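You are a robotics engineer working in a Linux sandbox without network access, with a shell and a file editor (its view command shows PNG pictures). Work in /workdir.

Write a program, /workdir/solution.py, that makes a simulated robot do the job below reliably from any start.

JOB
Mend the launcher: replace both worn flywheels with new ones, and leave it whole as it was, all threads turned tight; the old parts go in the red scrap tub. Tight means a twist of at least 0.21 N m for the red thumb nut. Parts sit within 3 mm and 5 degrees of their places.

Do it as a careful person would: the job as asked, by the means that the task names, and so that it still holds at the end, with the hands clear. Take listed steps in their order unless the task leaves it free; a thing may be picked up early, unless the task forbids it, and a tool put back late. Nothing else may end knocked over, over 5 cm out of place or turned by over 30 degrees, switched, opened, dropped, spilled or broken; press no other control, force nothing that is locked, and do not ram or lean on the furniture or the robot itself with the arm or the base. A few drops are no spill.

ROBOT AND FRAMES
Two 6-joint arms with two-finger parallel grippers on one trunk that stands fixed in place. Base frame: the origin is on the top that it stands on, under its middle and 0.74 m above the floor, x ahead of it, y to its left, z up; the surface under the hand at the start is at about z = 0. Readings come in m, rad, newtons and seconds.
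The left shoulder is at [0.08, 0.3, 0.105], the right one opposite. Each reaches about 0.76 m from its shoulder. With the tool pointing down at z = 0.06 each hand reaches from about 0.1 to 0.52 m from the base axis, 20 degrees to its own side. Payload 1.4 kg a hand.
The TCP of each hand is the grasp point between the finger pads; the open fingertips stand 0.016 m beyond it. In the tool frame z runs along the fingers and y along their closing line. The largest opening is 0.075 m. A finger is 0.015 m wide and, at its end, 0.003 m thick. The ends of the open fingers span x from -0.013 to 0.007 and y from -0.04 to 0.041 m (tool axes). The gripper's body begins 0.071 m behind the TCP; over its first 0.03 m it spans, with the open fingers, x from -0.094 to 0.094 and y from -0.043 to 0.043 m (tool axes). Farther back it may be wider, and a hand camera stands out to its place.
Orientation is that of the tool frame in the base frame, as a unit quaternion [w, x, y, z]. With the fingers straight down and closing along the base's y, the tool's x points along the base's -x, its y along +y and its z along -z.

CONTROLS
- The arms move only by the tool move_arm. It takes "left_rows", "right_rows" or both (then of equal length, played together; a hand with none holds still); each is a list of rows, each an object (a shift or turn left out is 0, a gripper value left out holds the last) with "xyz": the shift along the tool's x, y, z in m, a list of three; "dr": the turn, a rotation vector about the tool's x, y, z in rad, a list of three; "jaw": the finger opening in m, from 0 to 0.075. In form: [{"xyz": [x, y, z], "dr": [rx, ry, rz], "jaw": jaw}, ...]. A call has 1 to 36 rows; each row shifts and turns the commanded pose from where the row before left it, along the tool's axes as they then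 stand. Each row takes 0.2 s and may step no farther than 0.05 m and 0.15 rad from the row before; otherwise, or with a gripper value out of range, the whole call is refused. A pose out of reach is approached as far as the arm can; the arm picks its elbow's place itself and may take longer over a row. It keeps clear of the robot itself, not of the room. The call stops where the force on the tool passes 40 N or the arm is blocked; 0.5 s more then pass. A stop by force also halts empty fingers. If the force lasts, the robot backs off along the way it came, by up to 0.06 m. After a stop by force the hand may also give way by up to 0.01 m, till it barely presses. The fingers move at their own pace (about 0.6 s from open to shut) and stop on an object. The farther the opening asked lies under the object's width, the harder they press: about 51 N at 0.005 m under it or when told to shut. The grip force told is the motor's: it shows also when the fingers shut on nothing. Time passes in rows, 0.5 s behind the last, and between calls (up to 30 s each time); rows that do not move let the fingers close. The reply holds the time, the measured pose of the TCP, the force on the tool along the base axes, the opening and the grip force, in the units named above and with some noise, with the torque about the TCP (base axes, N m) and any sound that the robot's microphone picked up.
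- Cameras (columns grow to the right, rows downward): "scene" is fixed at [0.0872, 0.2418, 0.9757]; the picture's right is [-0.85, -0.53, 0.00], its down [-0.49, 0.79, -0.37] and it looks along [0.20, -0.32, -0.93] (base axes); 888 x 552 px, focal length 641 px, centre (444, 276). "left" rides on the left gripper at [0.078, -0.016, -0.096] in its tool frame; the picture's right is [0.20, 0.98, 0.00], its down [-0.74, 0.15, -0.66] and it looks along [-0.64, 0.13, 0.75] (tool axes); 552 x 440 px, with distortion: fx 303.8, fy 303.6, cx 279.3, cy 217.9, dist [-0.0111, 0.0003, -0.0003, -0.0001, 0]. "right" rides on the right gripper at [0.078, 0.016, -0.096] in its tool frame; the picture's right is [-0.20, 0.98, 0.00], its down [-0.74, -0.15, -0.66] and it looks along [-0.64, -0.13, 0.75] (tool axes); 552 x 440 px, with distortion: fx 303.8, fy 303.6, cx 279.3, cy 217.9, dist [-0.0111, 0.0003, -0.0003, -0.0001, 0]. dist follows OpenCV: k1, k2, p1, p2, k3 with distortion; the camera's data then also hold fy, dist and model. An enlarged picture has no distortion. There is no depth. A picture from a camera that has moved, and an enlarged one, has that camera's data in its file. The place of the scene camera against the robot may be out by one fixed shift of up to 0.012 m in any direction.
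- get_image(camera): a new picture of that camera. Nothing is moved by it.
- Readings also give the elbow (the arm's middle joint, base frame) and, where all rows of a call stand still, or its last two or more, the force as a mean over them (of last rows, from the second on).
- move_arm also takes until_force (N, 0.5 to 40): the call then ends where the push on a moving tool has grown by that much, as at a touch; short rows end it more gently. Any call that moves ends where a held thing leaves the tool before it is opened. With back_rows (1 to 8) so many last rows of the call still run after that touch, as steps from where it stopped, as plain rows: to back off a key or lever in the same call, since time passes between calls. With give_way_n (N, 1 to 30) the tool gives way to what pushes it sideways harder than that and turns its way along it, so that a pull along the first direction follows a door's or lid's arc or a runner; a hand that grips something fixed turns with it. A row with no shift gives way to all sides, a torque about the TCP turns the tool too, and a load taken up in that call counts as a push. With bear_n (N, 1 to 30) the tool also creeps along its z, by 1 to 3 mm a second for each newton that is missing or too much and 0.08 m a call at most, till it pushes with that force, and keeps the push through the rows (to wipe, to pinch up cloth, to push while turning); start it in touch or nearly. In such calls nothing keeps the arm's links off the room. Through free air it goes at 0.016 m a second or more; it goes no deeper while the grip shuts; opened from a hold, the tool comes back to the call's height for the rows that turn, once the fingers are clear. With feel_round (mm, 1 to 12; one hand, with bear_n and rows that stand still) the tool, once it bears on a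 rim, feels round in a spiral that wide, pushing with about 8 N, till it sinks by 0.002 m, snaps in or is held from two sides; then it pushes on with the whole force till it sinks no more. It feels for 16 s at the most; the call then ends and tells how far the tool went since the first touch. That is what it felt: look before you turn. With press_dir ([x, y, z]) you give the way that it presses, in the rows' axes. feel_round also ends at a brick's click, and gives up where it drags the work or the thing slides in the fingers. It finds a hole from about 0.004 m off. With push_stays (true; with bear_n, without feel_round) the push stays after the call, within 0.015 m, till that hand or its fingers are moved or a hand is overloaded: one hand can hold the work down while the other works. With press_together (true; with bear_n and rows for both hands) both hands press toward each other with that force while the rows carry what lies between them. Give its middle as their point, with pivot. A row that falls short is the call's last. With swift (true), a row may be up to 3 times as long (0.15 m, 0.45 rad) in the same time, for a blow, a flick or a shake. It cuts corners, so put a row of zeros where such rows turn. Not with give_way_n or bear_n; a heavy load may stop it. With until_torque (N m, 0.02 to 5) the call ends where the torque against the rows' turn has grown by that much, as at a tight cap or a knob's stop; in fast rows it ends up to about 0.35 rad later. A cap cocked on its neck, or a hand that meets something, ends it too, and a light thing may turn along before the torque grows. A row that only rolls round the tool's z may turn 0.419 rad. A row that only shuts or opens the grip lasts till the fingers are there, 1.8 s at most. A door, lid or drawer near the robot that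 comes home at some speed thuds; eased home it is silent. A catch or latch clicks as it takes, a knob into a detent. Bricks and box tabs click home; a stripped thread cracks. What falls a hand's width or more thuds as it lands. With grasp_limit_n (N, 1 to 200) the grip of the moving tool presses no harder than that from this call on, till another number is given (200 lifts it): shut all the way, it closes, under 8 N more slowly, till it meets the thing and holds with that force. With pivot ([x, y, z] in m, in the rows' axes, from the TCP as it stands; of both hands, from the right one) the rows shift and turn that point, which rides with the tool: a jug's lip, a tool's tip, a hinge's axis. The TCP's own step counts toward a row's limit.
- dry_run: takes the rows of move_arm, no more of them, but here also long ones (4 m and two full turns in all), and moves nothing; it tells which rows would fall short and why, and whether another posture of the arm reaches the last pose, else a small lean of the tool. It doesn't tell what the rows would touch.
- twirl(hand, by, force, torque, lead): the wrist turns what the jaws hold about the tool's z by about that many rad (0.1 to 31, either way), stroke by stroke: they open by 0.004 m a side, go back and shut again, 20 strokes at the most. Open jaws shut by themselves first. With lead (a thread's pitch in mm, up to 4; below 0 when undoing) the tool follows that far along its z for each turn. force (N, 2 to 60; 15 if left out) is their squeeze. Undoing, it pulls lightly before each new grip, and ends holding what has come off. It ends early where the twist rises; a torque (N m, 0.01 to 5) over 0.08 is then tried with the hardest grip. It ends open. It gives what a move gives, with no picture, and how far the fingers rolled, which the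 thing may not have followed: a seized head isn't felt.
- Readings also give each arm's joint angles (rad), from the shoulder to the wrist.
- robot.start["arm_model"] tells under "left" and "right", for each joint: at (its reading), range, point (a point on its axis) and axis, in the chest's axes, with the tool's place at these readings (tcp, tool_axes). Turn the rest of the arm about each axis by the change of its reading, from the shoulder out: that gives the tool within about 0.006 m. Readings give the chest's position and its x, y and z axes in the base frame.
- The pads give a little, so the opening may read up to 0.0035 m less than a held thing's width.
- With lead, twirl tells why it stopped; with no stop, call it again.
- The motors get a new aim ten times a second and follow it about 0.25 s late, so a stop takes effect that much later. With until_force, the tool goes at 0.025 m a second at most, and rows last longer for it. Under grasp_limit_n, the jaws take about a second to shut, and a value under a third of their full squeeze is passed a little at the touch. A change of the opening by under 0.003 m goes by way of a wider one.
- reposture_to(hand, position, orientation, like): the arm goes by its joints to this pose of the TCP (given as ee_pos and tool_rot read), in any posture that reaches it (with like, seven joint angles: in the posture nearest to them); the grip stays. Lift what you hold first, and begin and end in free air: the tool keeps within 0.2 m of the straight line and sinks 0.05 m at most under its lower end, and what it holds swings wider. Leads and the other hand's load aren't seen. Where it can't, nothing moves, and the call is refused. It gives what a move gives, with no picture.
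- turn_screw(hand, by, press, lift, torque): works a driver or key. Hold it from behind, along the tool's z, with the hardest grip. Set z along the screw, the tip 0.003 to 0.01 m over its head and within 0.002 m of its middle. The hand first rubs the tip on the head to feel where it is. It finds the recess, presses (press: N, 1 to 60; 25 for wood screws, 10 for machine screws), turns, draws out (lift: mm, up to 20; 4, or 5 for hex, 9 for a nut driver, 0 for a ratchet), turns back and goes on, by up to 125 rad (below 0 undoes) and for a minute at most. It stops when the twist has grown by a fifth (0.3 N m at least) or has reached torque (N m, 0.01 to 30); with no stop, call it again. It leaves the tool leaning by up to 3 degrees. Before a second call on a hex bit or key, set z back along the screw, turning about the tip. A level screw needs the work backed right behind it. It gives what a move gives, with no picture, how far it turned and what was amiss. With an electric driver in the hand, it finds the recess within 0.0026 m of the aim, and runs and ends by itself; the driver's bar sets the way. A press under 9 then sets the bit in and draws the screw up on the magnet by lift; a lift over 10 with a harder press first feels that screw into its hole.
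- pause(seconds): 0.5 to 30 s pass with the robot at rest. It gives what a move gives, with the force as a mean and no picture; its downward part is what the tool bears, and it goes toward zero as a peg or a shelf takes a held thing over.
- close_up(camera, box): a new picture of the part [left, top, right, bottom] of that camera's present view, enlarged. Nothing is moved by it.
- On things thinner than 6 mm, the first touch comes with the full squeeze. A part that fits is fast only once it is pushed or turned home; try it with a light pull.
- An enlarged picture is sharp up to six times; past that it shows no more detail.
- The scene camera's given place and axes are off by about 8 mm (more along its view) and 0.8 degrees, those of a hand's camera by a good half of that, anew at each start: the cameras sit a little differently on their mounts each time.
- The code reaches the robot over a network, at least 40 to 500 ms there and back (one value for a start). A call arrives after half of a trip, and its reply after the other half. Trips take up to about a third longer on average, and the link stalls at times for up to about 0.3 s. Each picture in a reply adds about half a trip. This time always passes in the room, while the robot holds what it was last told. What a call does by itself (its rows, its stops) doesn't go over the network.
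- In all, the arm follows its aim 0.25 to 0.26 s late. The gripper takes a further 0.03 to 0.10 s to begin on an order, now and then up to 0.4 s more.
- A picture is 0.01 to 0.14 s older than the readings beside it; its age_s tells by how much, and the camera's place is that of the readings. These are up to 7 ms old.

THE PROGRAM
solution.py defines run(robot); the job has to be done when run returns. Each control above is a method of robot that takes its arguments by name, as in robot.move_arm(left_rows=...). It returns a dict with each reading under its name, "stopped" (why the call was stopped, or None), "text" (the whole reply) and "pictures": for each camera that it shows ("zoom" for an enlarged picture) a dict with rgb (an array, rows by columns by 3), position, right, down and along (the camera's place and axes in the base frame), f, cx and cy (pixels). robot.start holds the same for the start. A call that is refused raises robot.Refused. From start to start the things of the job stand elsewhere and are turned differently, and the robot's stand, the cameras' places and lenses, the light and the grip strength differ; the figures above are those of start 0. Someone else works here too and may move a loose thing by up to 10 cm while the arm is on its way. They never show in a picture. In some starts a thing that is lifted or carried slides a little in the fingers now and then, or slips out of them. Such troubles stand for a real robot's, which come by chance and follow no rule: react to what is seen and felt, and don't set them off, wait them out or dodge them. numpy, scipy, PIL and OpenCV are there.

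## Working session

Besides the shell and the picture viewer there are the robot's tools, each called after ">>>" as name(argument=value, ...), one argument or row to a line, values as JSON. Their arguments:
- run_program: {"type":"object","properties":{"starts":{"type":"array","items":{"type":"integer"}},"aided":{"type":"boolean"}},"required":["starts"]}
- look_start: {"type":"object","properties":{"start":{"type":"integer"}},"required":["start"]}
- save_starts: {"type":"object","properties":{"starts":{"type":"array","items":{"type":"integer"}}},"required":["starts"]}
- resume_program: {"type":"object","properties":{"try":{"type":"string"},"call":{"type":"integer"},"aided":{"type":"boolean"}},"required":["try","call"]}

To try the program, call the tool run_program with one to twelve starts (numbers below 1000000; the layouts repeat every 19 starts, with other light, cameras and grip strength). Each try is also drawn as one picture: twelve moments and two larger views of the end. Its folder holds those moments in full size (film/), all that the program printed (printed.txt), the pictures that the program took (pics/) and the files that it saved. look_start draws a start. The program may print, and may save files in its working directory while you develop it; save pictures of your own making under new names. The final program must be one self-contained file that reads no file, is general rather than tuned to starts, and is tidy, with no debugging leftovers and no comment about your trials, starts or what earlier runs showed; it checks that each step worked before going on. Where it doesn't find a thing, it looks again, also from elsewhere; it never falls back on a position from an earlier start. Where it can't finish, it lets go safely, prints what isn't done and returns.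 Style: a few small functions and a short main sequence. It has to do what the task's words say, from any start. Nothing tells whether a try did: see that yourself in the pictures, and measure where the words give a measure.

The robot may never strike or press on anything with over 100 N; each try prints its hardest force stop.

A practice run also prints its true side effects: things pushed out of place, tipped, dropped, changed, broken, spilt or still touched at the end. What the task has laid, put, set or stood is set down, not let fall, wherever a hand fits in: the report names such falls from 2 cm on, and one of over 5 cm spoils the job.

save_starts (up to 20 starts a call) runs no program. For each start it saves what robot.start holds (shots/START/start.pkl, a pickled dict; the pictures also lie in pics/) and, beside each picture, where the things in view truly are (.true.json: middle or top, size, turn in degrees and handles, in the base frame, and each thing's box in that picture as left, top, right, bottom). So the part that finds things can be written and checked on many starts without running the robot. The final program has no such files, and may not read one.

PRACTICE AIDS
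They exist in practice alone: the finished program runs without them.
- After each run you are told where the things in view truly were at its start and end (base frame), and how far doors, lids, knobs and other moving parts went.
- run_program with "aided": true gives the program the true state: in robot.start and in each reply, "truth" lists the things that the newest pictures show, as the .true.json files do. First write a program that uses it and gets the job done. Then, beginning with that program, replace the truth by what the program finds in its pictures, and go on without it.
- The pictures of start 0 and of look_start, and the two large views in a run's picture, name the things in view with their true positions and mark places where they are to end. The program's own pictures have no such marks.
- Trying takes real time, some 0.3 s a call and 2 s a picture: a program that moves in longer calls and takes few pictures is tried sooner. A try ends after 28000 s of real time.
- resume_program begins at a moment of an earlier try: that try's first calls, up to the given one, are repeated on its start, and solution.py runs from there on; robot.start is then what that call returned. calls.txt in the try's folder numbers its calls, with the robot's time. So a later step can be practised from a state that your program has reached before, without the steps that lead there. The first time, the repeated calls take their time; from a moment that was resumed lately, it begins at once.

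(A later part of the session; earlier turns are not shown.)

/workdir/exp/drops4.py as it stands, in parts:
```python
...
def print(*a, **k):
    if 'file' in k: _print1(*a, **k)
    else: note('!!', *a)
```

>>> run_program(
  starts=[140,141,142,143,144,145,146,147,148],
)

```text
start 140: the program ran to its end; ended at 969 s after 440 calls; force stops 0; side effects: none; picture: runs/049_start140/film.png
truly, at the start (base frame, m): launcher base middle [0.235, -0.004, 0.062], turned -104.0 degrees; wheel guard middle [0.235, -0.004, 0.104], turned -104.0 degrees; new flywheel middle [0.386, -0.027, 0.01], turned 179.0 degrees; new flywheel middle [0.31, 0.218, 0.01], turned -174.0 degrees; red thumb nut middle [0.262, 0.102, 0.115], turned -104.0 degrees; red thumb nut middle [0.207, -0.111, 0.115], turned -104.0 degrees; worn flywheel middle [0.247, 0.045, 0.069], turned -104.0 degrees; worn flywheel middle [0.222, -0.054, 0.069], turned -104.0 degrees; red scrap tub top [0.332, -0.245, 0.004], turned -90.0 degrees; scrap tub middle [0.332, -0.245, 0.018], turned -90.0 degrees; drum gear middle [0.422, -0.405, 0.018], turned -79.0 degrees; double gear middle [0.337, -0.415, 0.01], turned -73.0 degrees; double gear middle [0.412, -0.495, 0.01], turned -56.0 degrees; axle block middle [0.252, -0.465, 0.011], turned -90.0 degrees; steel axle middle [0.252, -0.48, 0.035], turned -90.0 degrees; steel axle middle [0.252, -0.51, 0.035], turned -90.0 degrees
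truly, at the end (base frame, m): launcher base middle [0.236, -0.005, 0.062], turned -105.0 degrees; wheel guard middle [0.236, -0.005, 0.104], turned -105.0 degrees; new flywheel middle [0.223, -0.054, 0.069], turned 2.0 degrees; new flywheel middle [0.249, 0.045, 0.069], turned 93.0 degrees; red thumb nut middle [0.264, 0.102, 0.115], turned -20.0 degrees; red thumb nut middle [0.208, -0.111, 0.115], turned -55.0 degrees; worn flywheel middle [0.366, -0.244, 0.014], turned -150.0 degrees; worn flywheel middle [0.292, -0.246, 0.014], turned 131.0 degrees; red scrap tub top [0.332, -0.245, 0.004], turned -90.0 degrees; steel axle middle [0.252, -0.45, 0.035], turned -90.0 degrees; steel axle middle [0.252, -0.48, 0.035], turned -90.0 degrees; steel axle middle [0.252, -0.42, 0.035], turned -90.0 degrees; steel axle middle [0.252, -0.51, 0.035], turned -90.0 degrees; axle block middle [0.252, -0.465, 0.011], turned -90.0 degrees; crank pinion middle [0.332, -0.5, 0.028], turned -90.0 degrees; double gear middle [0.337, -0.415, 0.01], turned -73.0 degrees
Trying again: the new flywheel has moved.
The launcher is mended.

start 141: the program ran to its end; ended at 1086 s after 518 calls; force stops 0; side effects: none; picture: runs/049_start141/film.png
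truly, at the start (base frame, m): launcher base middle [0.226, 0.064, 0.062], turned -80.0 degrees; wheel guard middle [0.226, 0.064, 0.104], turned -80.0 degrees; new flywheel middle [0.396, 0.155, 0.01], turned -17.0 degrees; new flywheel middle [0.259, 0.369, 0.01], turned -79.0 degrees; red thumb nut middle [0.206, 0.172, 0.115], turned -80.0 degrees; red thumb nut middle [0.246, -0.044, 0.115], turned -80.0 degrees; worn flywheel middle [0.217, 0.114, 0.069], turned -80.0 degrees; worn flywheel middle [0.235, 0.014, 0.069], turned -80.0 degrees; drum gear middle [0.422, -0.305, 0.018], turned -79.0 degrees; double gear middle [0.337, -0.315, 0.01], turned -73.0 degrees; double gear middle [0.412, -0.395, 0.01], turned -56.0 degrees; crank pinion middle [0.332, -0.4, 0.028], turned -90.0 degrees; steel axle middle [0.252, -0.32, 0.035], turned -90.0 degrees; steel axle middle [0.252, -0.35, 0.035], turned -90.0 degrees; steel axle middle [0.252, -0.38, 0.035], turned -90.0 degrees; axle block middle [0.252, -0.365, 0.011], turned -90.0 degrees
truly, at the end (base frame, m): launcher base middle [0.227, 0.064, 0.062], turned -79.0 degrees; wheel guard middle [0.226, 0.064, 0.104], turned -79.0 degrees; new flywheel middle [0.237, 0.014, 0.069], turned 165.0 degrees; new flywheel middle [0.217, 0.114, 0.069], turned -97.0 degrees; red thumb nut middle [0.205, 0.172, 0.115], turned -25.0 degrees; red thumb nut middle [0.248, -0.044, 0.115], turned -72.0 degrees; worn flywheel middle [0.366, -0.145, 0.014], turned 148.0 degrees; worn flywheel middle [0.298, -0.147, 0.014], turned -89.0 degrees; red scrap tub top [0.332, -0.145, 0.004], turned -90.0 degrees; steel axle middle [0.252, -0.41, 0.035], turned -90.0 degrees; steel axle middle [0.252, -0.38, 0.035], turned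 -90.0 degrees; steel axle middle [0.252, -0.35, 0.035], turned -90.0 degrees; axle block middle [0.252, -0.365, 0.011], turned -90.0 degrees; steel axle middle [0.252, -0.32, 0.035], turned -90.0 degrees; crank pinion middle [0.332, -0.4, 0.028], turned -90.0 degrees; double gear middle [0.337, -0.315, 0.01], turned -73.0 degrees
Trying again: the left hand was stopped (stopped in row 12 (left hand): the held thing left the tool; the commanded pose is now the measured one).
The launcher is mended.

start 142: the program ran to its end; ended at 1153 s after 478 calls; force stops 0; side effects: none; picture: runs/049_start142/film.png
truly, at the start (base frame, m): launcher base middle [0.262, 0.085, 0.062], turned -58.0 degrees; wheel guard middle [0.262, 0.085, 0.104], turned -58.0 degrees; new flywheel middle [0.425, 0.238, 0.01], turned -1.0 degrees; new flywheel middle [0.437, 0.358, 0.01], turned -97.0 degrees; red thumb nut middle [0.204, 0.178, 0.115], turned -58.0 degrees; red thumb nut middle [0.32, -0.008, 0.115], turned -58.0 degrees; worn flywheel middle [0.235, 0.128, 0.069], turned -58.0 degrees; worn flywheel middle [0.289, 0.042, 0.069], turned -58.0 degrees; red scrap tub top [0.332, -0.145, 0.004], turned -90.0 degrees; drum gear middle [0.422, -0.305, 0.018], turned -79.0 degrees; double gear middle [0.337, -0.315, 0.01], turned -73.0 degrees; double gear middle [0.412, -0.395, 0.01], turned -56.0 degrees; crank pinion middle [0.332, -0.4, 0.028], turned -90.0 degrees; scrap tub middle [0.332, -0.145, 0.018], turned -90.0 degrees; launcher leaflet middle [0.593, 0.128, 0.133], turned -91.0 degrees; bearing bridge middle [0.402, -0.6, 0.016], turned -90.0 degrees
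truly, at the end (base frame, m): launcher base middle [0.261, 0.085, 0.062], turned -59.0 degrees; wheel guard middle [0.261, 0.085, 0.104], turned -58.0 degrees; new flywheel middle [0.287, 0.041, 0.069], turned -6.0 degrees; new flywheel middle [0.234, 0.129, 0.069], turned -103.0 degrees; red thumb nut middle [0.204, 0.179, 0.115], turned -19.0 degrees; red thumb nut middle [0.318, -0.009, 0.115], turned -16.0 degrees; worn flywheel middle [0.299, -0.144, 0.014], turned 168.0 degrees; steel axle middle [0.252, -0.41, 0.035], turned -90.0 degrees; steel axle middle [0.252, -0.38, 0.035], turned -90.0 degrees; axle block middle [0.252, -0.365, 0.011], turned -90.0 degrees; steel axle middle [0.252, -0.32, 0.035], turned -90.0 degrees; crank pinion middle [0.332, -0.4, 0.028], turned -90.0 degrees; double gear middle [0.337, -0.315, 0.01], turned -73.0 degrees; double gear middle [0.412, -0.395, 0.01], turned -56.0 degrees; bearing bridge middle [0.402, -0.6, 0.016], turned -90.0 degrees; bridge rest middle [0.402, -0.6, 0.006], turned -90.0 degrees
The launcher is mended.

start 143: the program ran to its end; ended at 1053 s after 480 calls; force stops 0; side effects: none; picture: runs/049_start143/film.png
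truly, at the start (base frame, m): launcher base middle [0.227, -0.011, 0.062], turned -108.0 degrees; wheel guard middle [0.227, -0.011, 0.104], turned -108.0 degrees; new flywheel middle [0.414, -0.063, 0.01], turned -63.0 degrees; new flywheel middle [0.203, 0.217, 0.01], turned 124.0 degrees; red thumb nut middle [0.26, 0.093, 0.115], turned -108.0 degrees; red thumb nut middle [0.193, -0.116, 0.115], turned -108.0 degrees; worn flywheel middle [0.242, 0.037, 0.069], turned -108.0 degrees; worn flywheel middle [0.211, -0.06, 0.069], turned -108.0 degrees; red scrap tub top [0.332, -0.245, 0.004], turned -90.0 degrees; scrap tub middle [0.332, -0.245, 0.018], turned -90.0 degrees; drum gear middle [0.422, -0.405, 0.018], turned -79.0 degrees; double gear middle [0.337, -0.415, 0.01], turned -73.0 degrees; double gear middle [0.412, -0.495, 0.01], turned -56.0 degrees; crank pinion middle [0.332, -0.5, 0.028], turned -90.0 degrees; axle block middle [0.252, -0.465, 0.011], turned -90.0 degrees; steel axle middle [0.252, -0.48, 0.035], turned -90.0 degrees
truly, at the end (base frame, m): launcher base middle [0.227, -0.011, 0.062], turned -107.0 degrees; wheel guard middle [0.227, -0.011, 0.104], turned -107.0 degrees; new flywheel middle [0.212, -0.06, 0.069], turned 127.0 degrees; new flywheel middle [0.243, 0.038, 0.069], turned 116.0 degrees; red thumb nut middle [0.26, 0.094, 0.115], turned -25.0 degrees; red thumb nut middle [0.194, -0.116, 0.115], turned -49.0 degrees; worn flywheel middle [0.364, -0.243, 0.014], turned 144.0 degrees; worn flywheel middle [0.293, -0.244, 0.014], turned 129.0 degrees; red scrap tub top [0.332, -0.245, 0.004], turned -90.0 degrees; steel axle middle [0.252, -0.45, 0.035], turned -90.0 degrees; steel axle middle [0.252, -0.48,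 0.035], turned -90.0 degrees; steel axle middle [0.252, -0.42, 0.035], turned -90.0 degrees; steel axle middle [0.252, -0.51, 0.035], turned -90.0 degrees; axle block middle [0.252, -0.465, 0.011], turned -90.0 degrees; crank pinion middle [0.332, -0.5, 0.028], turned -90.0 degrees; double gear middle [0.337, -0.415, 0.01], turned -73.0 degrees
Trying again: the guard does not sit right.
The launcher is mended.

start 144: the program ran to its end; ended at 1127 s after 475 calls; force stops 0; side effects: none; picture: runs/049_start144/film.png
truly, at the start (base frame, m): launcher base middle [0.373, 0.072, 0.062], turned -73.0 degrees; wheel guard middle [0.373, 0.072, 0.104], turned -73.0 degrees; new flywheel middle [0.283, 0.308, 0.01], turned 115.0 degrees; new flywheel middle [0.449, 0.279, 0.01], turned 156.0 degrees; red thumb nut middle [0.341, 0.178, 0.115], turned -73.0 degrees; red thumb nut middle [0.405, -0.033, 0.115], turned -73.0 degrees; worn flywheel middle [0.359, 0.121, 0.069], turned -73.0 degrees; worn flywheel middle [0.388, 0.024, 0.069], turned -73.0 degrees; red scrap tub top [0.332, -0.145, 0.004], turned -90.0 degrees; drum gear middle [0.422, -0.305, 0.018], turned -79.0 degrees; double gear middle [0.337, -0.315, 0.01], turned -73.0 degrees; double gear middle [0.412, -0.395, 0.01], turned -56.0 degrees; crank pinion middle [0.332, -0.4, 0.028], turned -90.0 degrees; steel axle middle [0.252, -0.32, 0.035], turned -90.0 degrees; steel axle middle [0.252, -0.35, 0.035], turned -90.0 degrees; axle block middle [0.252, -0.365, 0.011], turned -90.0 degrees
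truly, at the end (base frame, m): launcher base middle [0.374, 0.072, 0.062], turned -74.0 degrees; wheel guard middle [0.373, 0.072, 0.104], turned -74.0 degrees; new flywheel middle [0.36, 0.121, 0.069], turned 25.0 degrees; new flywheel middle [0.388, 0.023, 0.069], turned -18.0 degrees; red thumb nut middle [0.343, 0.178, 0.115], turned 57.0 degrees; red thumb nut middle [0.404, -0.033, 0.115], turned -18.0 degrees; worn flywheel middle [0.366, -0.138, 0.014], turned -121.0 degrees; worn flywheel middle [0.301, -0.144, 0.014], turned 35.0 degrees; red scrap tub top [0.332, -0.145, 0.004], turned -90.0 degrees; steel axle middle [0.252, -0.41, 0.035], turned -90.0 degrees; steel axle middle [0.252, -0.38, 0.035], turned -90.0 degrees; steel axle middle [0.252, -0.35, 0.035], turned -90.0 degrees; axle block middle [0.252, -0.365, 0.011], turned -90.0 degrees; steel axle middle [0.252, -0.32, 0.035], turned -90.0 degrees; crank pinion middle [0.332, -0.4, 0.028], turned -90.0 degrees; double gear middle [0.337, -0.315, 0.01], turned -73.0 degrees
Trying again: the new flywheel has moved.
The launcher is mended.

start 145: the program ran to its end; ended at 1323 s after 499 calls; force stops 0; side effects: none; picture: runs/049_start145/film.png
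truly, at the start (base frame, m): launcher base middle [0.3, -0.076, 0.062], turned -31.0 degrees; wheel guard middle [0.3, -0.076, 0.104], turned -31.0 degrees; new flywheel middle [0.158, 0.156, 0.01], turned -126.0 degrees; new flywheel middle [0.401, 0.118, 0.01], turned 122.0 degrees; red thumb nut middle [0.205, -0.019, 0.115], turned -31.0 degrees; red thumb nut middle [0.394, -0.132, 0.115], turned -31.0 degrees; worn flywheel middle [0.256, -0.05, 0.069], turned -31.0 degrees; worn flywheel middle [0.344, -0.102, 0.069], turned -31.0 degrees; red scrap tub top [0.332, -0.345, 0.004], turned -90.0 degrees; scrap tub middle [0.332, -0.345, 0.018], turned -90.0 degrees; launcher leaflet middle [0.574, -0.221, 0.133], turned -88.0 degrees; drum gear middle [0.422, -0.505, 0.018], turned -79.0 degrees; double gear middle [0.337, -0.515, 0.01], turned -73.0 degrees; steel axle middle [0.252, -0.52, 0.035], turned -90.0 degrees; steel axle middle [0.252, -0.55, 0.035], turned -90.0 degrees; double gear middle [0.412, -0.595, 0.01], turned -56.0 degrees
truly, at the end (base frame, m): launcher base middle [0.299, -0.075, 0.062], turned -32.0 degrees; wheel guard middle [0.299, -0.075, 0.104], turned -32.0 degrees; new flywheel middle [0.256, -0.048, 0.069], turned -156.0 degrees; new flywheel middle [0.343, -0.102, 0.069], turned -173.0 degrees; red thumb nut middle [0.206, -0.017, 0.115], turned 93.0 degrees; worn flywheel middle [0.293, -0.347, 0.014], turned 26.0 degrees; worn flywheel middle [0.366, -0.345, 0.014], turned 67.0 degrees; red scrap tub top [0.332, -0.345, 0.004], turned -90.0 degrees; steel axle middle [0.252, -0.52, 0.035], turned -90.0 degrees; steel axle middle [0.252, -0.55, 0.035], turned -90.0 degrees; steel axle middle [0.252, -0.58, 0.035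], turned -90.0 degrees; axle block middle [0.252, -0.565, 0.011], turned -90.0 degrees; steel axle middle [0.252, -0.61, 0.035], turned -90.0 degrees; double gear middle [0.337, -0.515, 0.01], turned -73.0 degrees; scrap tub middle [0.332, -0.345, 0.018], turned -90.0 degrees; crank pinion middle [0.332, -0.6, 0.028], turned -90.0 degrees
Trying again: the new flywheel has moved.
Trying again: the right hand was stopped (stopped in row 11 (right hand): the held thing left the tool; the commanded pose is now the measured one).
The launcher is mended.

start 146: the program ran to its end; ended at 1231 s after 529 calls; force stops 0; side effects: none; picture: runs/049_start146/film.png
truly, at the start (base frame, m): launcher base middle [0.337, 0.088, 0.062], turned -65.0 degrees; wheel guard middle [0.337, 0.088, 0.104], turned -65.0 degrees; new flywheel middle [0.262, 0.382, 0.01], turned -124.0 degrees; new flywheel middle [0.319, 0.297, 0.01], turned 101.0 degrees; red thumb nut middle [0.289, 0.188, 0.115], turned -65.0 degrees; worn flywheel middle [0.315, 0.134, 0.069], turned -65.0 degrees; red scrap tub top [0.332, -0.145, 0.004], turned -90.0 degrees; drum gear middle [0.422, -0.305, 0.018], turned -79.0 degrees; double gear middle [0.337, -0.315, 0.01], turned -73.0 degrees; double gear middle [0.412, -0.395, 0.01], turned -56.0 degrees; crank pinion middle [0.332, -0.4, 0.028], turned -90.0 degrees; steel axle middle [0.252, -0.32, 0.035], turned -90.0 degrees; steel axle middle [0.252, -0.35, 0.035], turned -90.0 degrees; steel axle middle [0.252, -0.38, 0.035], turned -90.0 degrees; axle block middle [0.252, -0.365, 0.011], turned -90.0 degrees; scrap tub middle [0.332, -0.145, 0.018], turned -90.0 degrees
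truly, at the end (base frame, m): launcher base middle [0.336, 0.086, 0.062], turned -66.0 degrees; wheel guard middle [0.336, 0.086, 0.104], turned -66.0 degrees; new flywheel middle [0.315, 0.133, 0.069], turned -175.0 degrees; new flywheel middle [0.357, 0.04, 0.069], turned -140.0 degrees; red thumb nut middle [0.29, 0.186, 0.115], turned 24.0 degrees; worn flywheel middle [0.366, -0.148, 0.014], turned -98.0 degrees; worn flywheel middle [0.29, -0.132, 0.014], turned 48.0 degrees; red scrap tub top [0.332, -0.145, 0.004], turned -90.0 degrees; steel axle middle [0.252, -0.41, 0.035], turned -90.0 degrees; steel axle middle [0.252, -0.38, 0.035], turned -90.0 degrees; axle block middle [0.252, -0.365, 0.011], turned -90.0 degrees; crank pinion middle [0.332, -0.4, 0.028], turned -90.0 degrees; double gear middle [0.337, -0.315, 0.01], turned -73.0 degrees; double gear middle [0.412, -0.395, 0.01], turned -56.0 degrees; bearing bridge middle [0.402, -0.6, 0.016], turned -90.0 degrees; bridge rest middle [0.402, -0.6, 0.006], turned -90.0 degrees
Trying again: the guard did not come along.
Trying again: the left hand does not get to its place.
The launcher is mended.

start 147: the program ran to its end; ended at 978 s after 444 calls; force stops 0; side effects: none; picture: runs/049_start147/film.png
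truly, at the start (base frame, m): launcher base middle [0.276, 0.068, 0.062], turned -68.0 degrees; wheel guard middle [0.276, 0.068, 0.104], turned -68.0 degrees; new flywheel middle [0.44, 0.016, 0.01], turned 0.0 degrees; new flywheel middle [0.3, 0.3, 0.01], turned -56.0 degrees; red thumb nut middle [0.235, 0.17, 0.115], turned -68.0 degrees; red thumb nut middle [0.317, -0.034, 0.115], turned -68.0 degrees; worn flywheel middle [0.257, 0.115, 0.069], turned -68.0 degrees; worn flywheel middle [0.295, 0.021, 0.069], turned -68.0 degrees; red scrap tub top [0.332, -0.245, 0.004], turned -90.0 degrees; scrap tub middle [0.332, -0.245, 0.018], turned -90.0 degrees; drum gear middle [0.422, -0.405, 0.018], turned -79.0 degrees; double gear middle [0.337, -0.415, 0.01], turned -73.0 degrees; steel axle middle [0.252, -0.45, 0.035], turned -90.0 degrees; double gear middle [0.412, -0.495, 0.01], turned -56.0 degrees; crank pinion middle [0.332, -0.5, 0.028], turned -90.0 degrees; axle block middle [0.252, -0.465, 0.011], turned -90.0 degrees
truly, at the end (base frame, m): launcher base middle [0.277, 0.068, 0.062], turned -69.0 degrees; wheel guard middle [0.277, 0.067, 0.104], turned -69.0 degrees; new flywheel middle [0.295, 0.02, 0.069], turned 32.0 degrees; new flywheel middle [0.259, 0.115, 0.069], turned 179.0 degrees; red thumb nut middle [0.237, 0.17, 0.115], turned 39.0 degrees; red thumb nut middle [0.317, -0.035, 0.115], turned -2.0 degrees; worn flywheel middle [0.365, -0.247, 0.014], turned 150.0 degrees; worn flywheel middle [0.298, -0.246, 0.014], turned 175.0 degrees; red scrap tub top [0.332, -0.245, 0.004], turned -90.0 degrees; steel axle middle [0.252, -0.45, 0.035], turned -90.0 degrees; steel axle middle [0.252, -0.42, 0.035], turned -90.0 degrees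; steel axle middle [0.252, -0.48, 0.035], turned -90.0 degrees; steel axle middle [0.252, -0.51, 0.035], turned -90.0 degrees; axle block middle [0.252, -0.465, 0.011], turned -90.0 degrees; crank pinion middle [0.332, -0.5, 0.028], turned -90.0 degrees; double gear middle [0.337, -0.415, 0.01], turned -73.0 degrees
Trying again: the new flywheel has moved.
Trying again: the new flywheel has moved.
The launcher is mended.

start 148: the program ran to its end; ended at 1036 s after 428 calls; force stops 0; side effects: none; picture: runs/049_start148/film.png
truly, at the start (base frame, m): launcher base middle [0.268, 0.047, 0.062], turned -75.0 degrees; wheel guard middle [0.268, 0.047, 0.104], turned -75.0 degrees; new flywheel middle [0.276, 0.253, 0.01], turned 128.0 degrees; new flywheel middle [0.431, 0.193, 0.01], turned 95.0 degrees; red thumb nut middle [0.24, 0.153, 0.115], turned -75.0 degrees; red thumb nut middle [0.296, -0.06, 0.115], turned -75.0 degrees; worn flywheel middle [0.255, 0.096, 0.069], turned -75.0 degrees; worn flywheel middle [0.281, -0.003, 0.069], turned -75.0 degrees; red scrap tub top [0.332, -0.245, 0.004], turned -90.0 degrees; scrap tub middle [0.332, -0.245, 0.018], turned -90.0 degrees; drum gear middle [0.422, -0.405, 0.018], turned -79.0 degrees; double gear middle [0.337, -0.415, 0.01], turned -73.0 degrees; steel axle middle [0.252, -0.42, 0.035], turned -90.0 degrees; steel axle middle [0.252, -0.45, 0.035], turned -90.0 degrees; double gear middle [0.412, -0.495, 0.01], turned -56.0 degrees; crank pinion middle [0.332, -0.5, 0.028], turned -90.0 degrees
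truly, at the end (base frame, m): launcher base middle [0.271, 0.046, 0.062], turned -74.0 degrees; wheel guard middle [0.271, 0.046, 0.104], turned -74.0 degrees; new flywheel middle [0.257, 0.095, 0.069], turned 66.0 degrees; new flywheel middle [0.286, -0.003, 0.069], turned -101.0 degrees; red thumb nut middle [0.24, 0.152, 0.115], turned -81.0 degrees; red thumb nut middle [0.302, -0.059, 0.115], turned -138.0 degrees; worn flywheel middle [0.365, -0.244, 0.014], turned 158.0 degrees; worn flywheel middle [0.298, -0.243, 0.014], turned 172.0 degrees; steel axle middle [0.252, -0.45, 0.035], turned -90.0 degrees; steel axle middle [0.252, -0.48, 0.035], turned -90.0 degrees; steel axle middle [0.252, -0.42, 0.035], turned -90.0 degrees; steel axle middle [0.252, -0.51, 0.035], turned -90.0 degrees; axle block middle [0.252, -0.465, 0.011], turned -90.0 degrees; crank pinion middle [0.332, -0.5, 0.028], turned -90.0 degrees; double gear middle [0.337, -0.415, 0.01], turned -73.0 degrees; double gear middle [0.412, -0.495, 0.01], turned -56.0 degrees
The launcher is mended.
```

```bash
cd /workdir; cmp solution.py /tmp/final_048.py && echo same; ls runs | tail -20; for s in 142 145 146; do d=$(ls -d runs/*start$s | tail -1); echo $d; ls $d; ls $d/pics | grep png | tail -8; ls $d/film; done; cat dev/mont.py
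```

```text
same
047_start56
048_start130
048_start131
048_start132
048_start133
048_start134
048_start135
048_start136
048_start137
048_start138
048_start139
049_start140
049_start141
049_start142
049_start143
049_start144
049_start145
049_start146
049_start147
049_start148
runs/049_start142
calls.txt
film
film.png
pics
printed.txt
solution.py
437_left.png
440_left.png
443_left.png
446_left.png
452_left.png
458_left.png
461_left.png
529_left.png
00_0s.png
01_40s.png
02_63s.png
03_151s.png
04_215s.png
05_274s.png
06_380s.png
07_475s.png
08_652s.png
09_898s.png
10_997s.png
11_1153s.png
runs/049_start145
calls.txt
film
film.png
pics
printed.txt
solution.py
413_right.png
473_right.png
476_right.png
479_right.png
484_right.png
492_right.png
495_right.png
552_right.png
00_0s.png
01_45s.png
02_110s.png
03_145s.png
04_222s.png
05_312s.png
06_442s.png
07_612s.png
08_857s.png
09_1006s.png
10_1177s.png
11_1323s.png
runs/049_start146
calls.txt
film
film.png
pics
printed.txt
solution.py
453_left.png
514_left.png
517_left.png
520_left.png
526_left.png
535_left.png
538_left.png
582_left.png
00_0s.png
01_40s.png
02_103s.png
03_149s.png
04_213s.png
05_298s.png
06_415s.png
07_586s.png
08_804s.png
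09_942s.png
10_1101s.png
11_1231s.png
import sys
from PIL import Image, ImageDraw
out=sys.argv[1]; cols=int(sys.argv[2]); fs=sys.argv[3:]
ims=[Image.open(f).convert('RGB') for f in fs]
w=max(i.width for i in ims);h=max(i.height for i in ims)
rows=(len(ims)+cols-1)//cols
m=Image.new('RGB',(w*cols,h*rows))
for k,i in enumerate(ims):
    ImageDraw.Draw(i).text((3,3),'/'.join(fs[k].split('/')[-3:]),fill=(0,255,255))
    m.paste(i,((k%cols)*w,(k//cols)*h))
if m.width>2000: m=m.resize((2000,int(m.height*2000/m.width)),Image.LANCZOS)
m.save(out)
```

```bash
cd /workdir; for s in 142 145 146; do echo == $s; cat runs/049_start$s/printed.txt | tail -30; ls runs/049_start$s/pics | grep png | tr '\n' ' '; echo; done; echo == 141; cat runs/049_start141/printed.txt | tail; python3 dev/mont.py /tmp/a.png 3 runs/049_start145/pics/{484,495,552}_right.png runs/049_start146/pics/{526,538,582}_left.png; python3 dev/mont.py /tmp/b.png 2 runs/049_start142/film/11_*.png runs/049_start145/film/11_*.png runs/049_start146/film/11_*.png runs/049_start142/pics/529_left.png
```

```text
== 142
The launcher is mended.
000_left.png 000_right.png 000_scene.png 006_left.png 009_left.png 011_left.png 013_left.png 016_left.png 019_left.png 021_left.png 024_left.png 026_left.png 031_right.png 034_right.png 036_right.png 038_right.png 041_right.png 044_right.png 046_right.png 048_right.png 051_right.png 056_left.png 058_left.png 061_left.png 065_right.png 067_right.png 070_right.png 075_left.png 141_left.png 147_left.png 151_left.png 210_left.png 217_left.png 220_left.png 227_left.png 234_left.png 238_right.png 247_right.png 253_right.png 258_right.png 266_right.png 273_right.png 277_left.png 280_left.png 289_left.png 300_left.png 304_left.png 307_left.png 313_left.png 325_left.png 329_left.png 332_left.png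 337_left.png 339_left.png 341_left.png 350_left.png 356_left.png 359_left.png 362_left.png 367_left.png 375_left.png 378_left.png 435_left.png 437_left.png 440_left.png 443_left.png 446_left.png 452_left.png 458_left.png 461_left.png 529_left.png 
== 145
Trying again: the new flywheel has moved.
Trying again: the right hand was stopped (stopped in row 11 (right hand): the held thing left the tool; the commanded pose is now the measured one).
The launcher is mended.
000_left.png 000_right.png 000_scene.png 006_left.png 009_left.png 011_left.png 014_left.png 016_left.png 019_left.png 021_left.png 024_left.png 026_left.png 031_right.png 034_right.png 036_right.png 039_right.png 041_right.png 044_right.png 046_right.png 049_right.png 051_right.png 057_left.png 060_left.png 062_left.png 068_right.png 070_right.png 073_right.png 078_right.png 131_right.png 137_right.png 141_right.png 189_right.png 196_right.png 200_right.png 208_right.png 214_right.png 217_right.png 227_right.png 233_right.png 236_right.png 244_right.png 250_right.png 254_right.png 259_right.png 262_right.png 268_right.png 280_right.png 284_left.png 287_left.png 296_left.png 307_left.png 313_right.png 316_right.png 327_left.png 329_left.png 331_left.png 333_left.png 335_left.png 337_left.png 339_left.png 341_left.png 343_left.png 347_right.png 349_right.png 352_right.png 354_right.png 356_right.png 358_right.png 360_right.png 362_right.png 364_right.png 370_right.png 373_right.png 378_right.png 380_right.png 387_right.png 393_right.png 396_right.png 399_right.png 404_right.png 410_right.png 413_right.png 473_right.png 476_right.png 479_right.png 484_right.png 492_right.png 495_right.png 552_right.png 
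== 146
Trying again: the guard did not come along.
Trying again: the left hand does not get to its place.
The launcher is mended.
000_left.png 000_right.png 000_scene.png 006_left.png 009_left.png 011_left.png 013_left.png 016_left.png 019_left.png 021_left.png 024_left.png 026_left.png 031_right.png 034_right.png 036_right.png 038_right.png 041_right.png 044_right.png 046_right.png 048_right.png 051_right.png 056_left.png 058_left.png 061_left.png 065_right.png 067_right.png 070_right.png 075_left.png 152_left.png 159_left.png 162_left.png 195_left.png 202_left.png 205_left.png 216_left.png 218_left.png 220_left.png 222_left.png 224_left.png 226_left.png 228_left.png 230_left.png 233_left.png 237_right.png 239_right.png 241_right.png 243_right.png 245_right.png 247_right.png 250_right.png 252_right.png 254_right.png 259_left.png 261_left.png 264_left.png 269_left.png 275_left.png 279_left.png 289_left.png 301_left.png 304_left.png 315_left.png 323_left.png 331_left.png 337_right.png 340_right.png 345_right.png 352_right.png 356_left.png 359_left.png 364_left.png 376_left.png 379_left.png 382_left.png 387_left.png 397_left.png 400_left.png 403_left.png 408_left.png 410_left.png 416_left.png 422_left.png 425_left.png 428_left.png 434_left.png 446_left.png 448_left.png 450_left.png 453_left.png 514_left.png 517_left.png 520_left.png 526_left.png 535_left.png 538_left.png 582_left.png 
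== 141
Trying again: the left hand was stopped (stopped in row 12 (left hand): the held thing left the tool; the commanded pose is now the measured one).
The launcher is mended.
```

View /tmp/a.png

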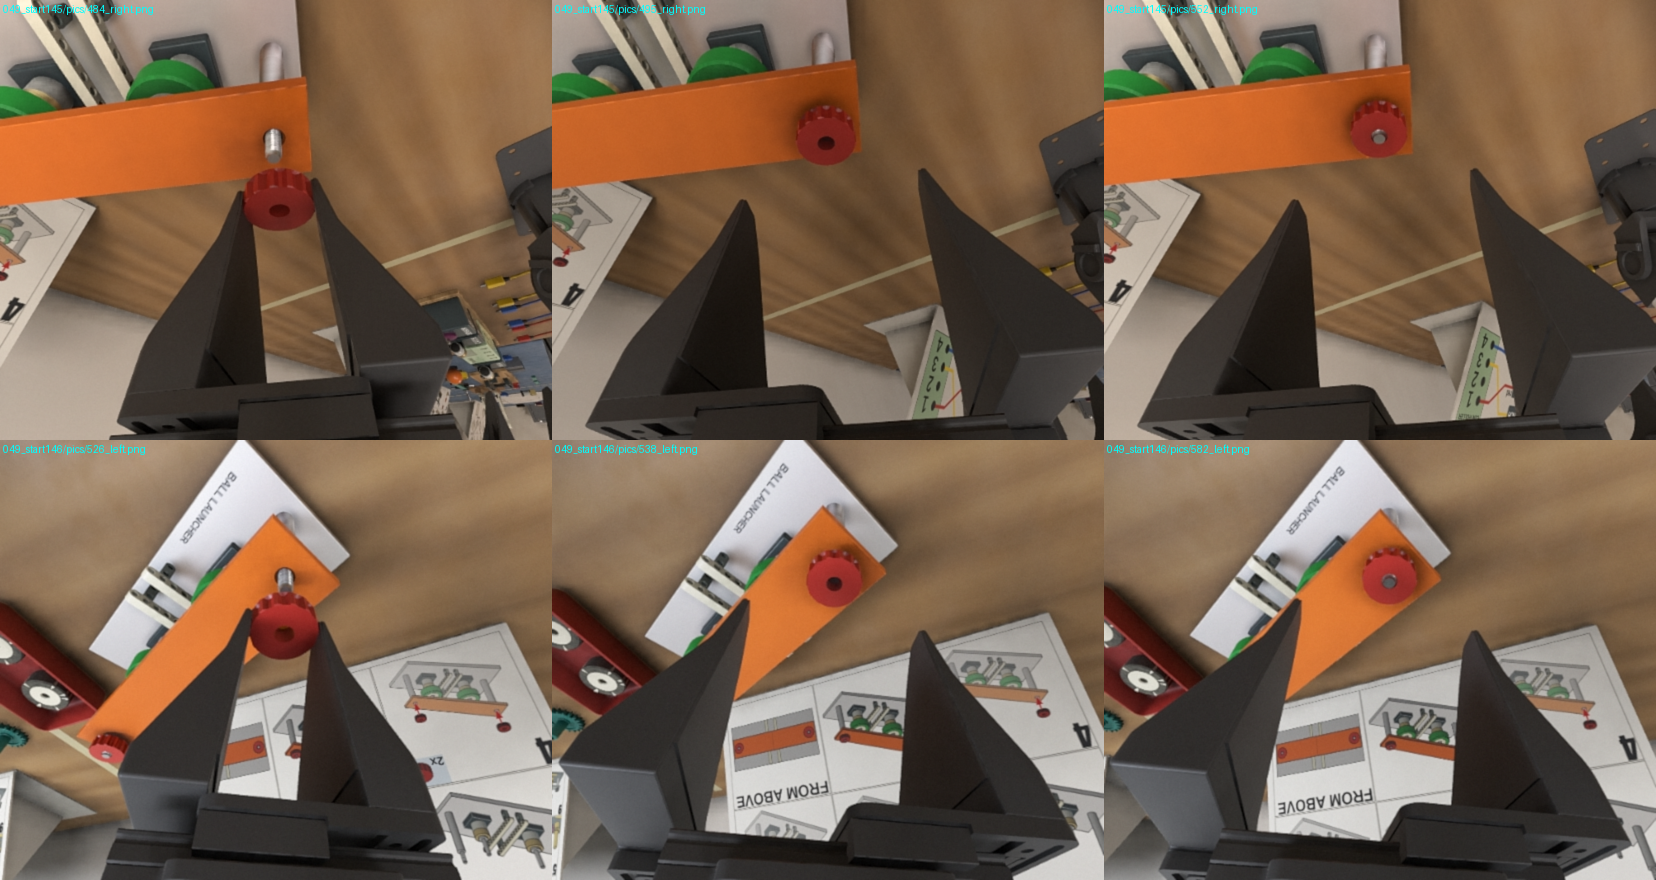

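View /tmp/b.png

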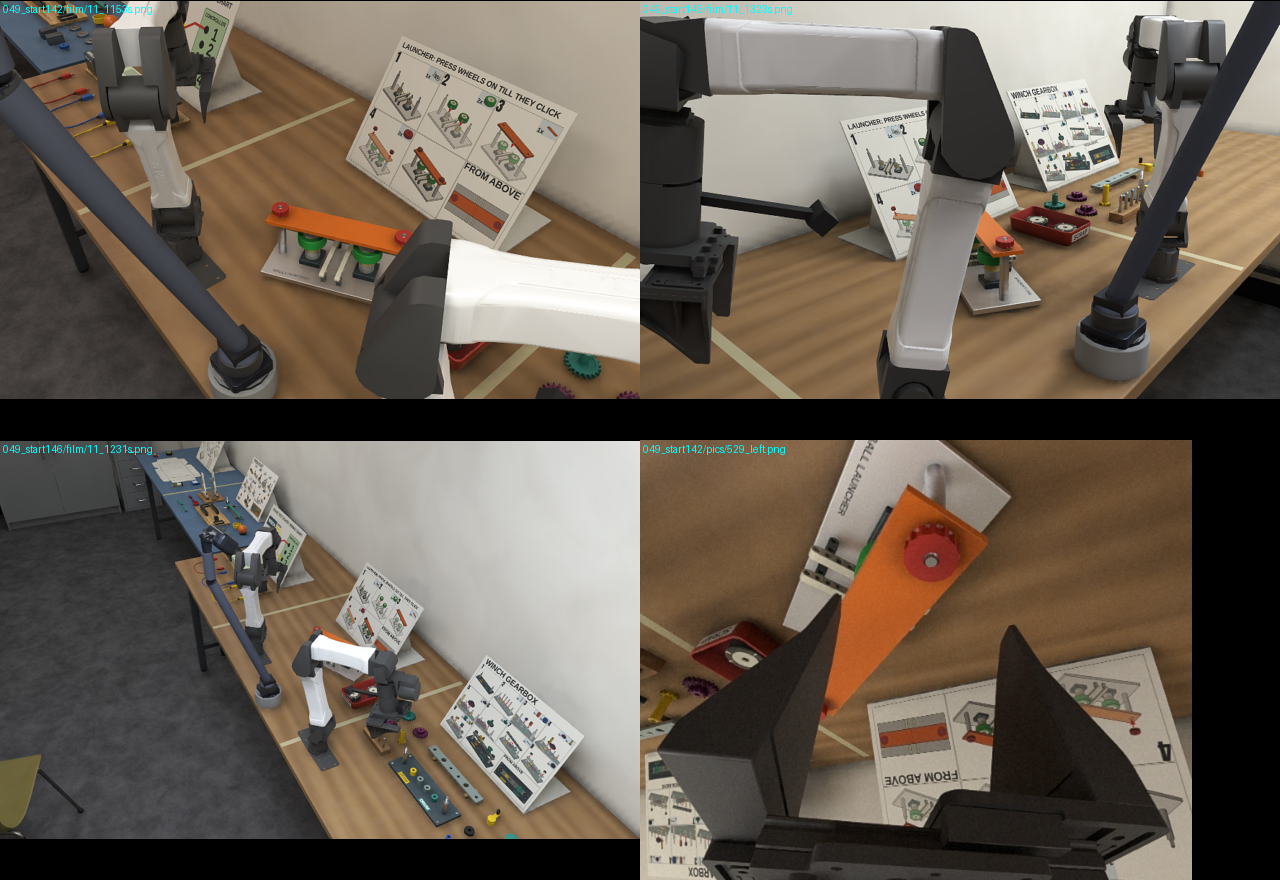

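```bash
cd /workdir; python3 dev/mont.py /tmp/a.png 3 runs/049_start142/pics/{435,446,452}_left.png runs/049_start145/pics/{413,473}_right.png runs/049_start142/pics/437_left.png; python3 dev/mont.py /tmp/b.png 3 runs/049_start145/pics/{244,250,254,259,262,268}_right.png; grep -n "left the tool" runs/049_start141/calls.txt runs/049_start145/calls.txt | cut -c1-250
```

```text
(no output)
```

View /tmp/a.png

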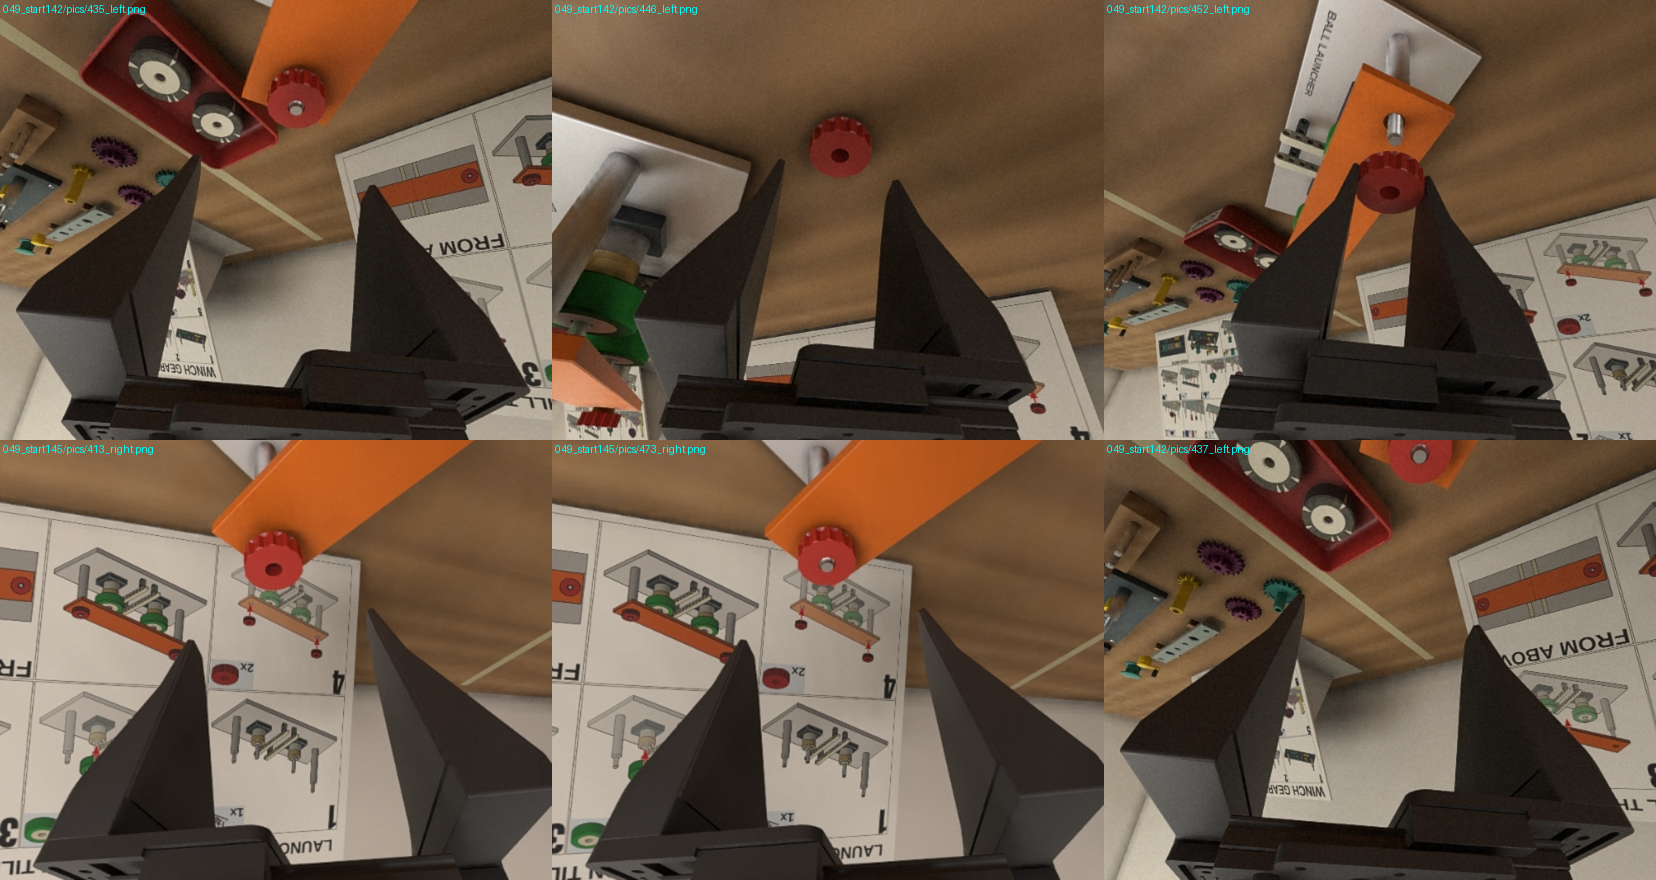

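```bash
cd /workdir; head -3 runs/049_start141/calls.txt | cut -c1-200; grep -n -i "stopped\|held" runs/049_start141/calls.txt | cut -c1-200 | head -20; echo; grep -n -i "stopped\|held" runs/049_start145/calls.txt | cut -c1-200 | head -20; ls runs/049_start141/pics | grep png | tr '\n' ' '; python3 dev/mont.py /tmp/b.png 4 runs/049_start145/pics/{313,316}_right.png runs/049_start145/pics/{327,333}_left.png runs/049_start145/pics/{370,378,387,393}_right.png
```

```text
1 3.1 s move_arm
2 6.2 s move_arm
3 7.0 s move_arm

000_left.png 000_right.png 000_scene.png 006_left.png 009_left.png 011_left.png 013_left.png 016_left.png 018_left.png 021_left.png 023_left.png 025_left.png 030_right.png 033_right.png 035_right.png 037_right.png 040_right.png 042_right.png 045_right.png 047_right.png 049_right.png 054_left.png 056_left.png 059_left.png 063_right.png 065_right.png 068_right.png 073_right.png 125_right.png 132_right.png 137_left.png 197_left.png 203_left.png 206_left.png 219_left.png 221_left.png 223_left.png 225_left.png 227_left.png 229_left.png 232_left.png 234_left.png 236_left.png 240_right.png 242_right.png 244_right.png 246_right.png 248_right.png 251_right.png 253_right.png 255_right.png 257_right.png 262_left.png 265_left.png 270_left.png 276_left.png 281_right.png 289_right.png 295_right.png 299_right.png 306_right.png 312_right.png 317_left.png 320_left.png 325_left.png 327_left.png 338_left.png 341_left.png 345_left.png 352_left.png 361_left.png 368_left.png 379_left.png 382_left.png 385_left.png 390_left.png 393_left.png 398_left.png 403_left.png 407_right.png 410_right.png 415_right.png 422_right.png 425_right.png 476_right.png 480_left.png 483_left.png 488_left.png 495_left.png 498_left.png 567_left.png 
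```

View /tmp/b.png

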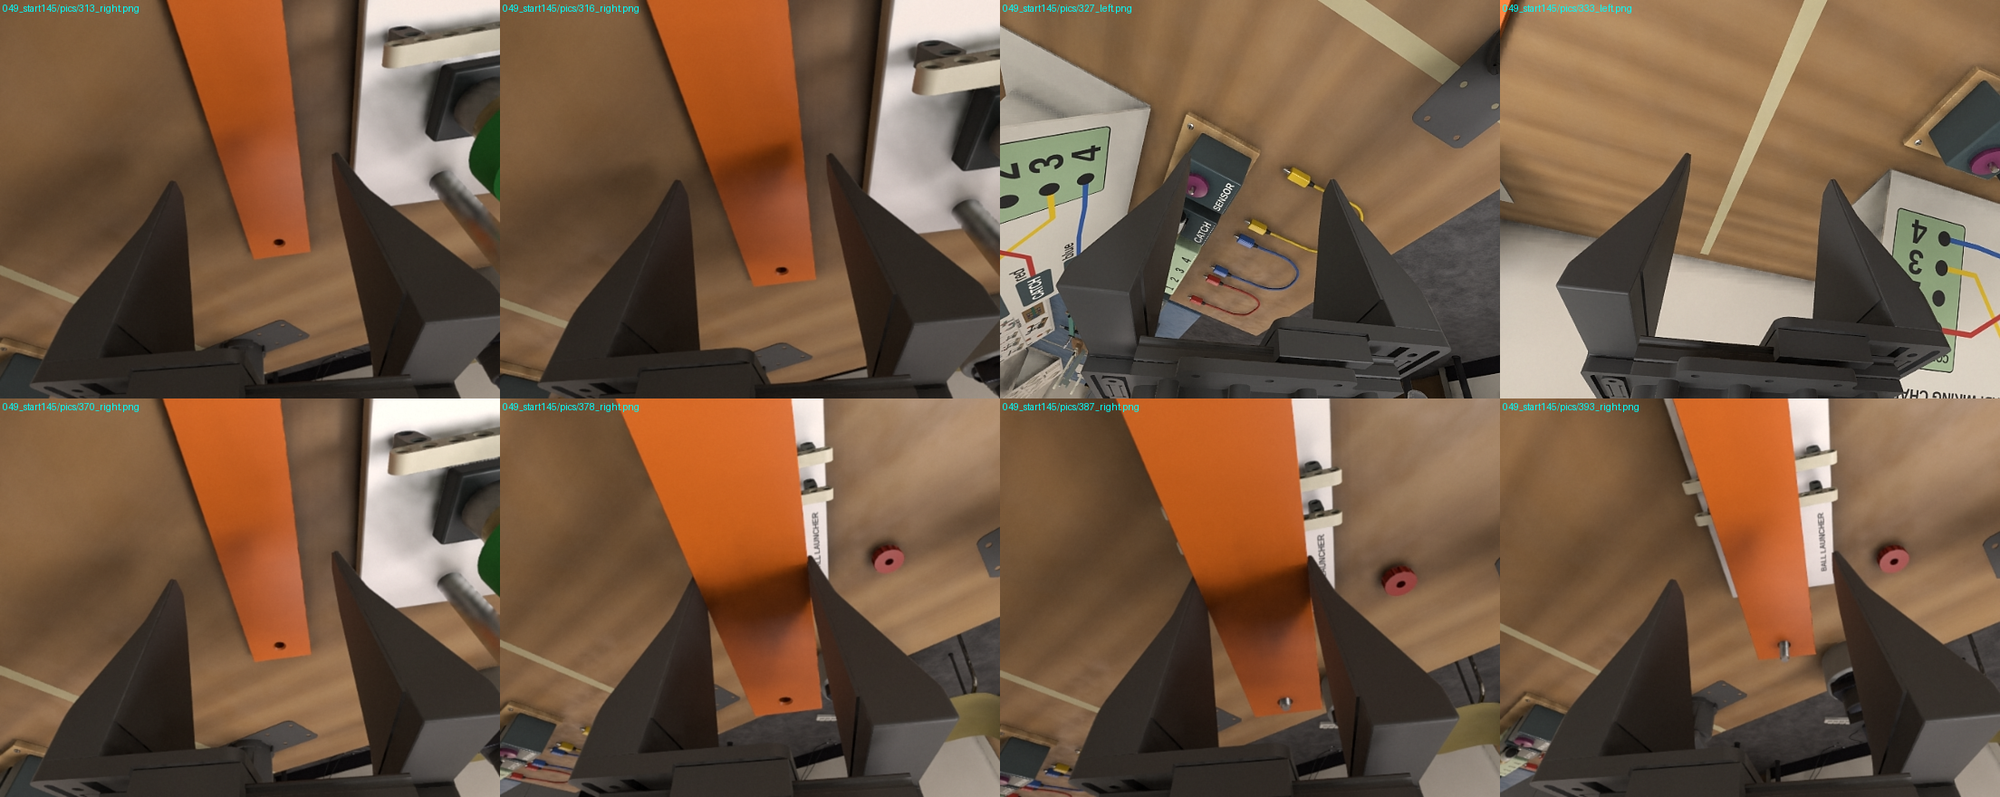

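```bash
cd /workdir; python3 dev/mont.py /tmp/b.png 3 runs/049_start141/pics/{203,206,262,265,270,276}_left.png; python3 -c "import ast;ast.parse(open('solution.py').read());print('ok')"
```

```text
ok
```

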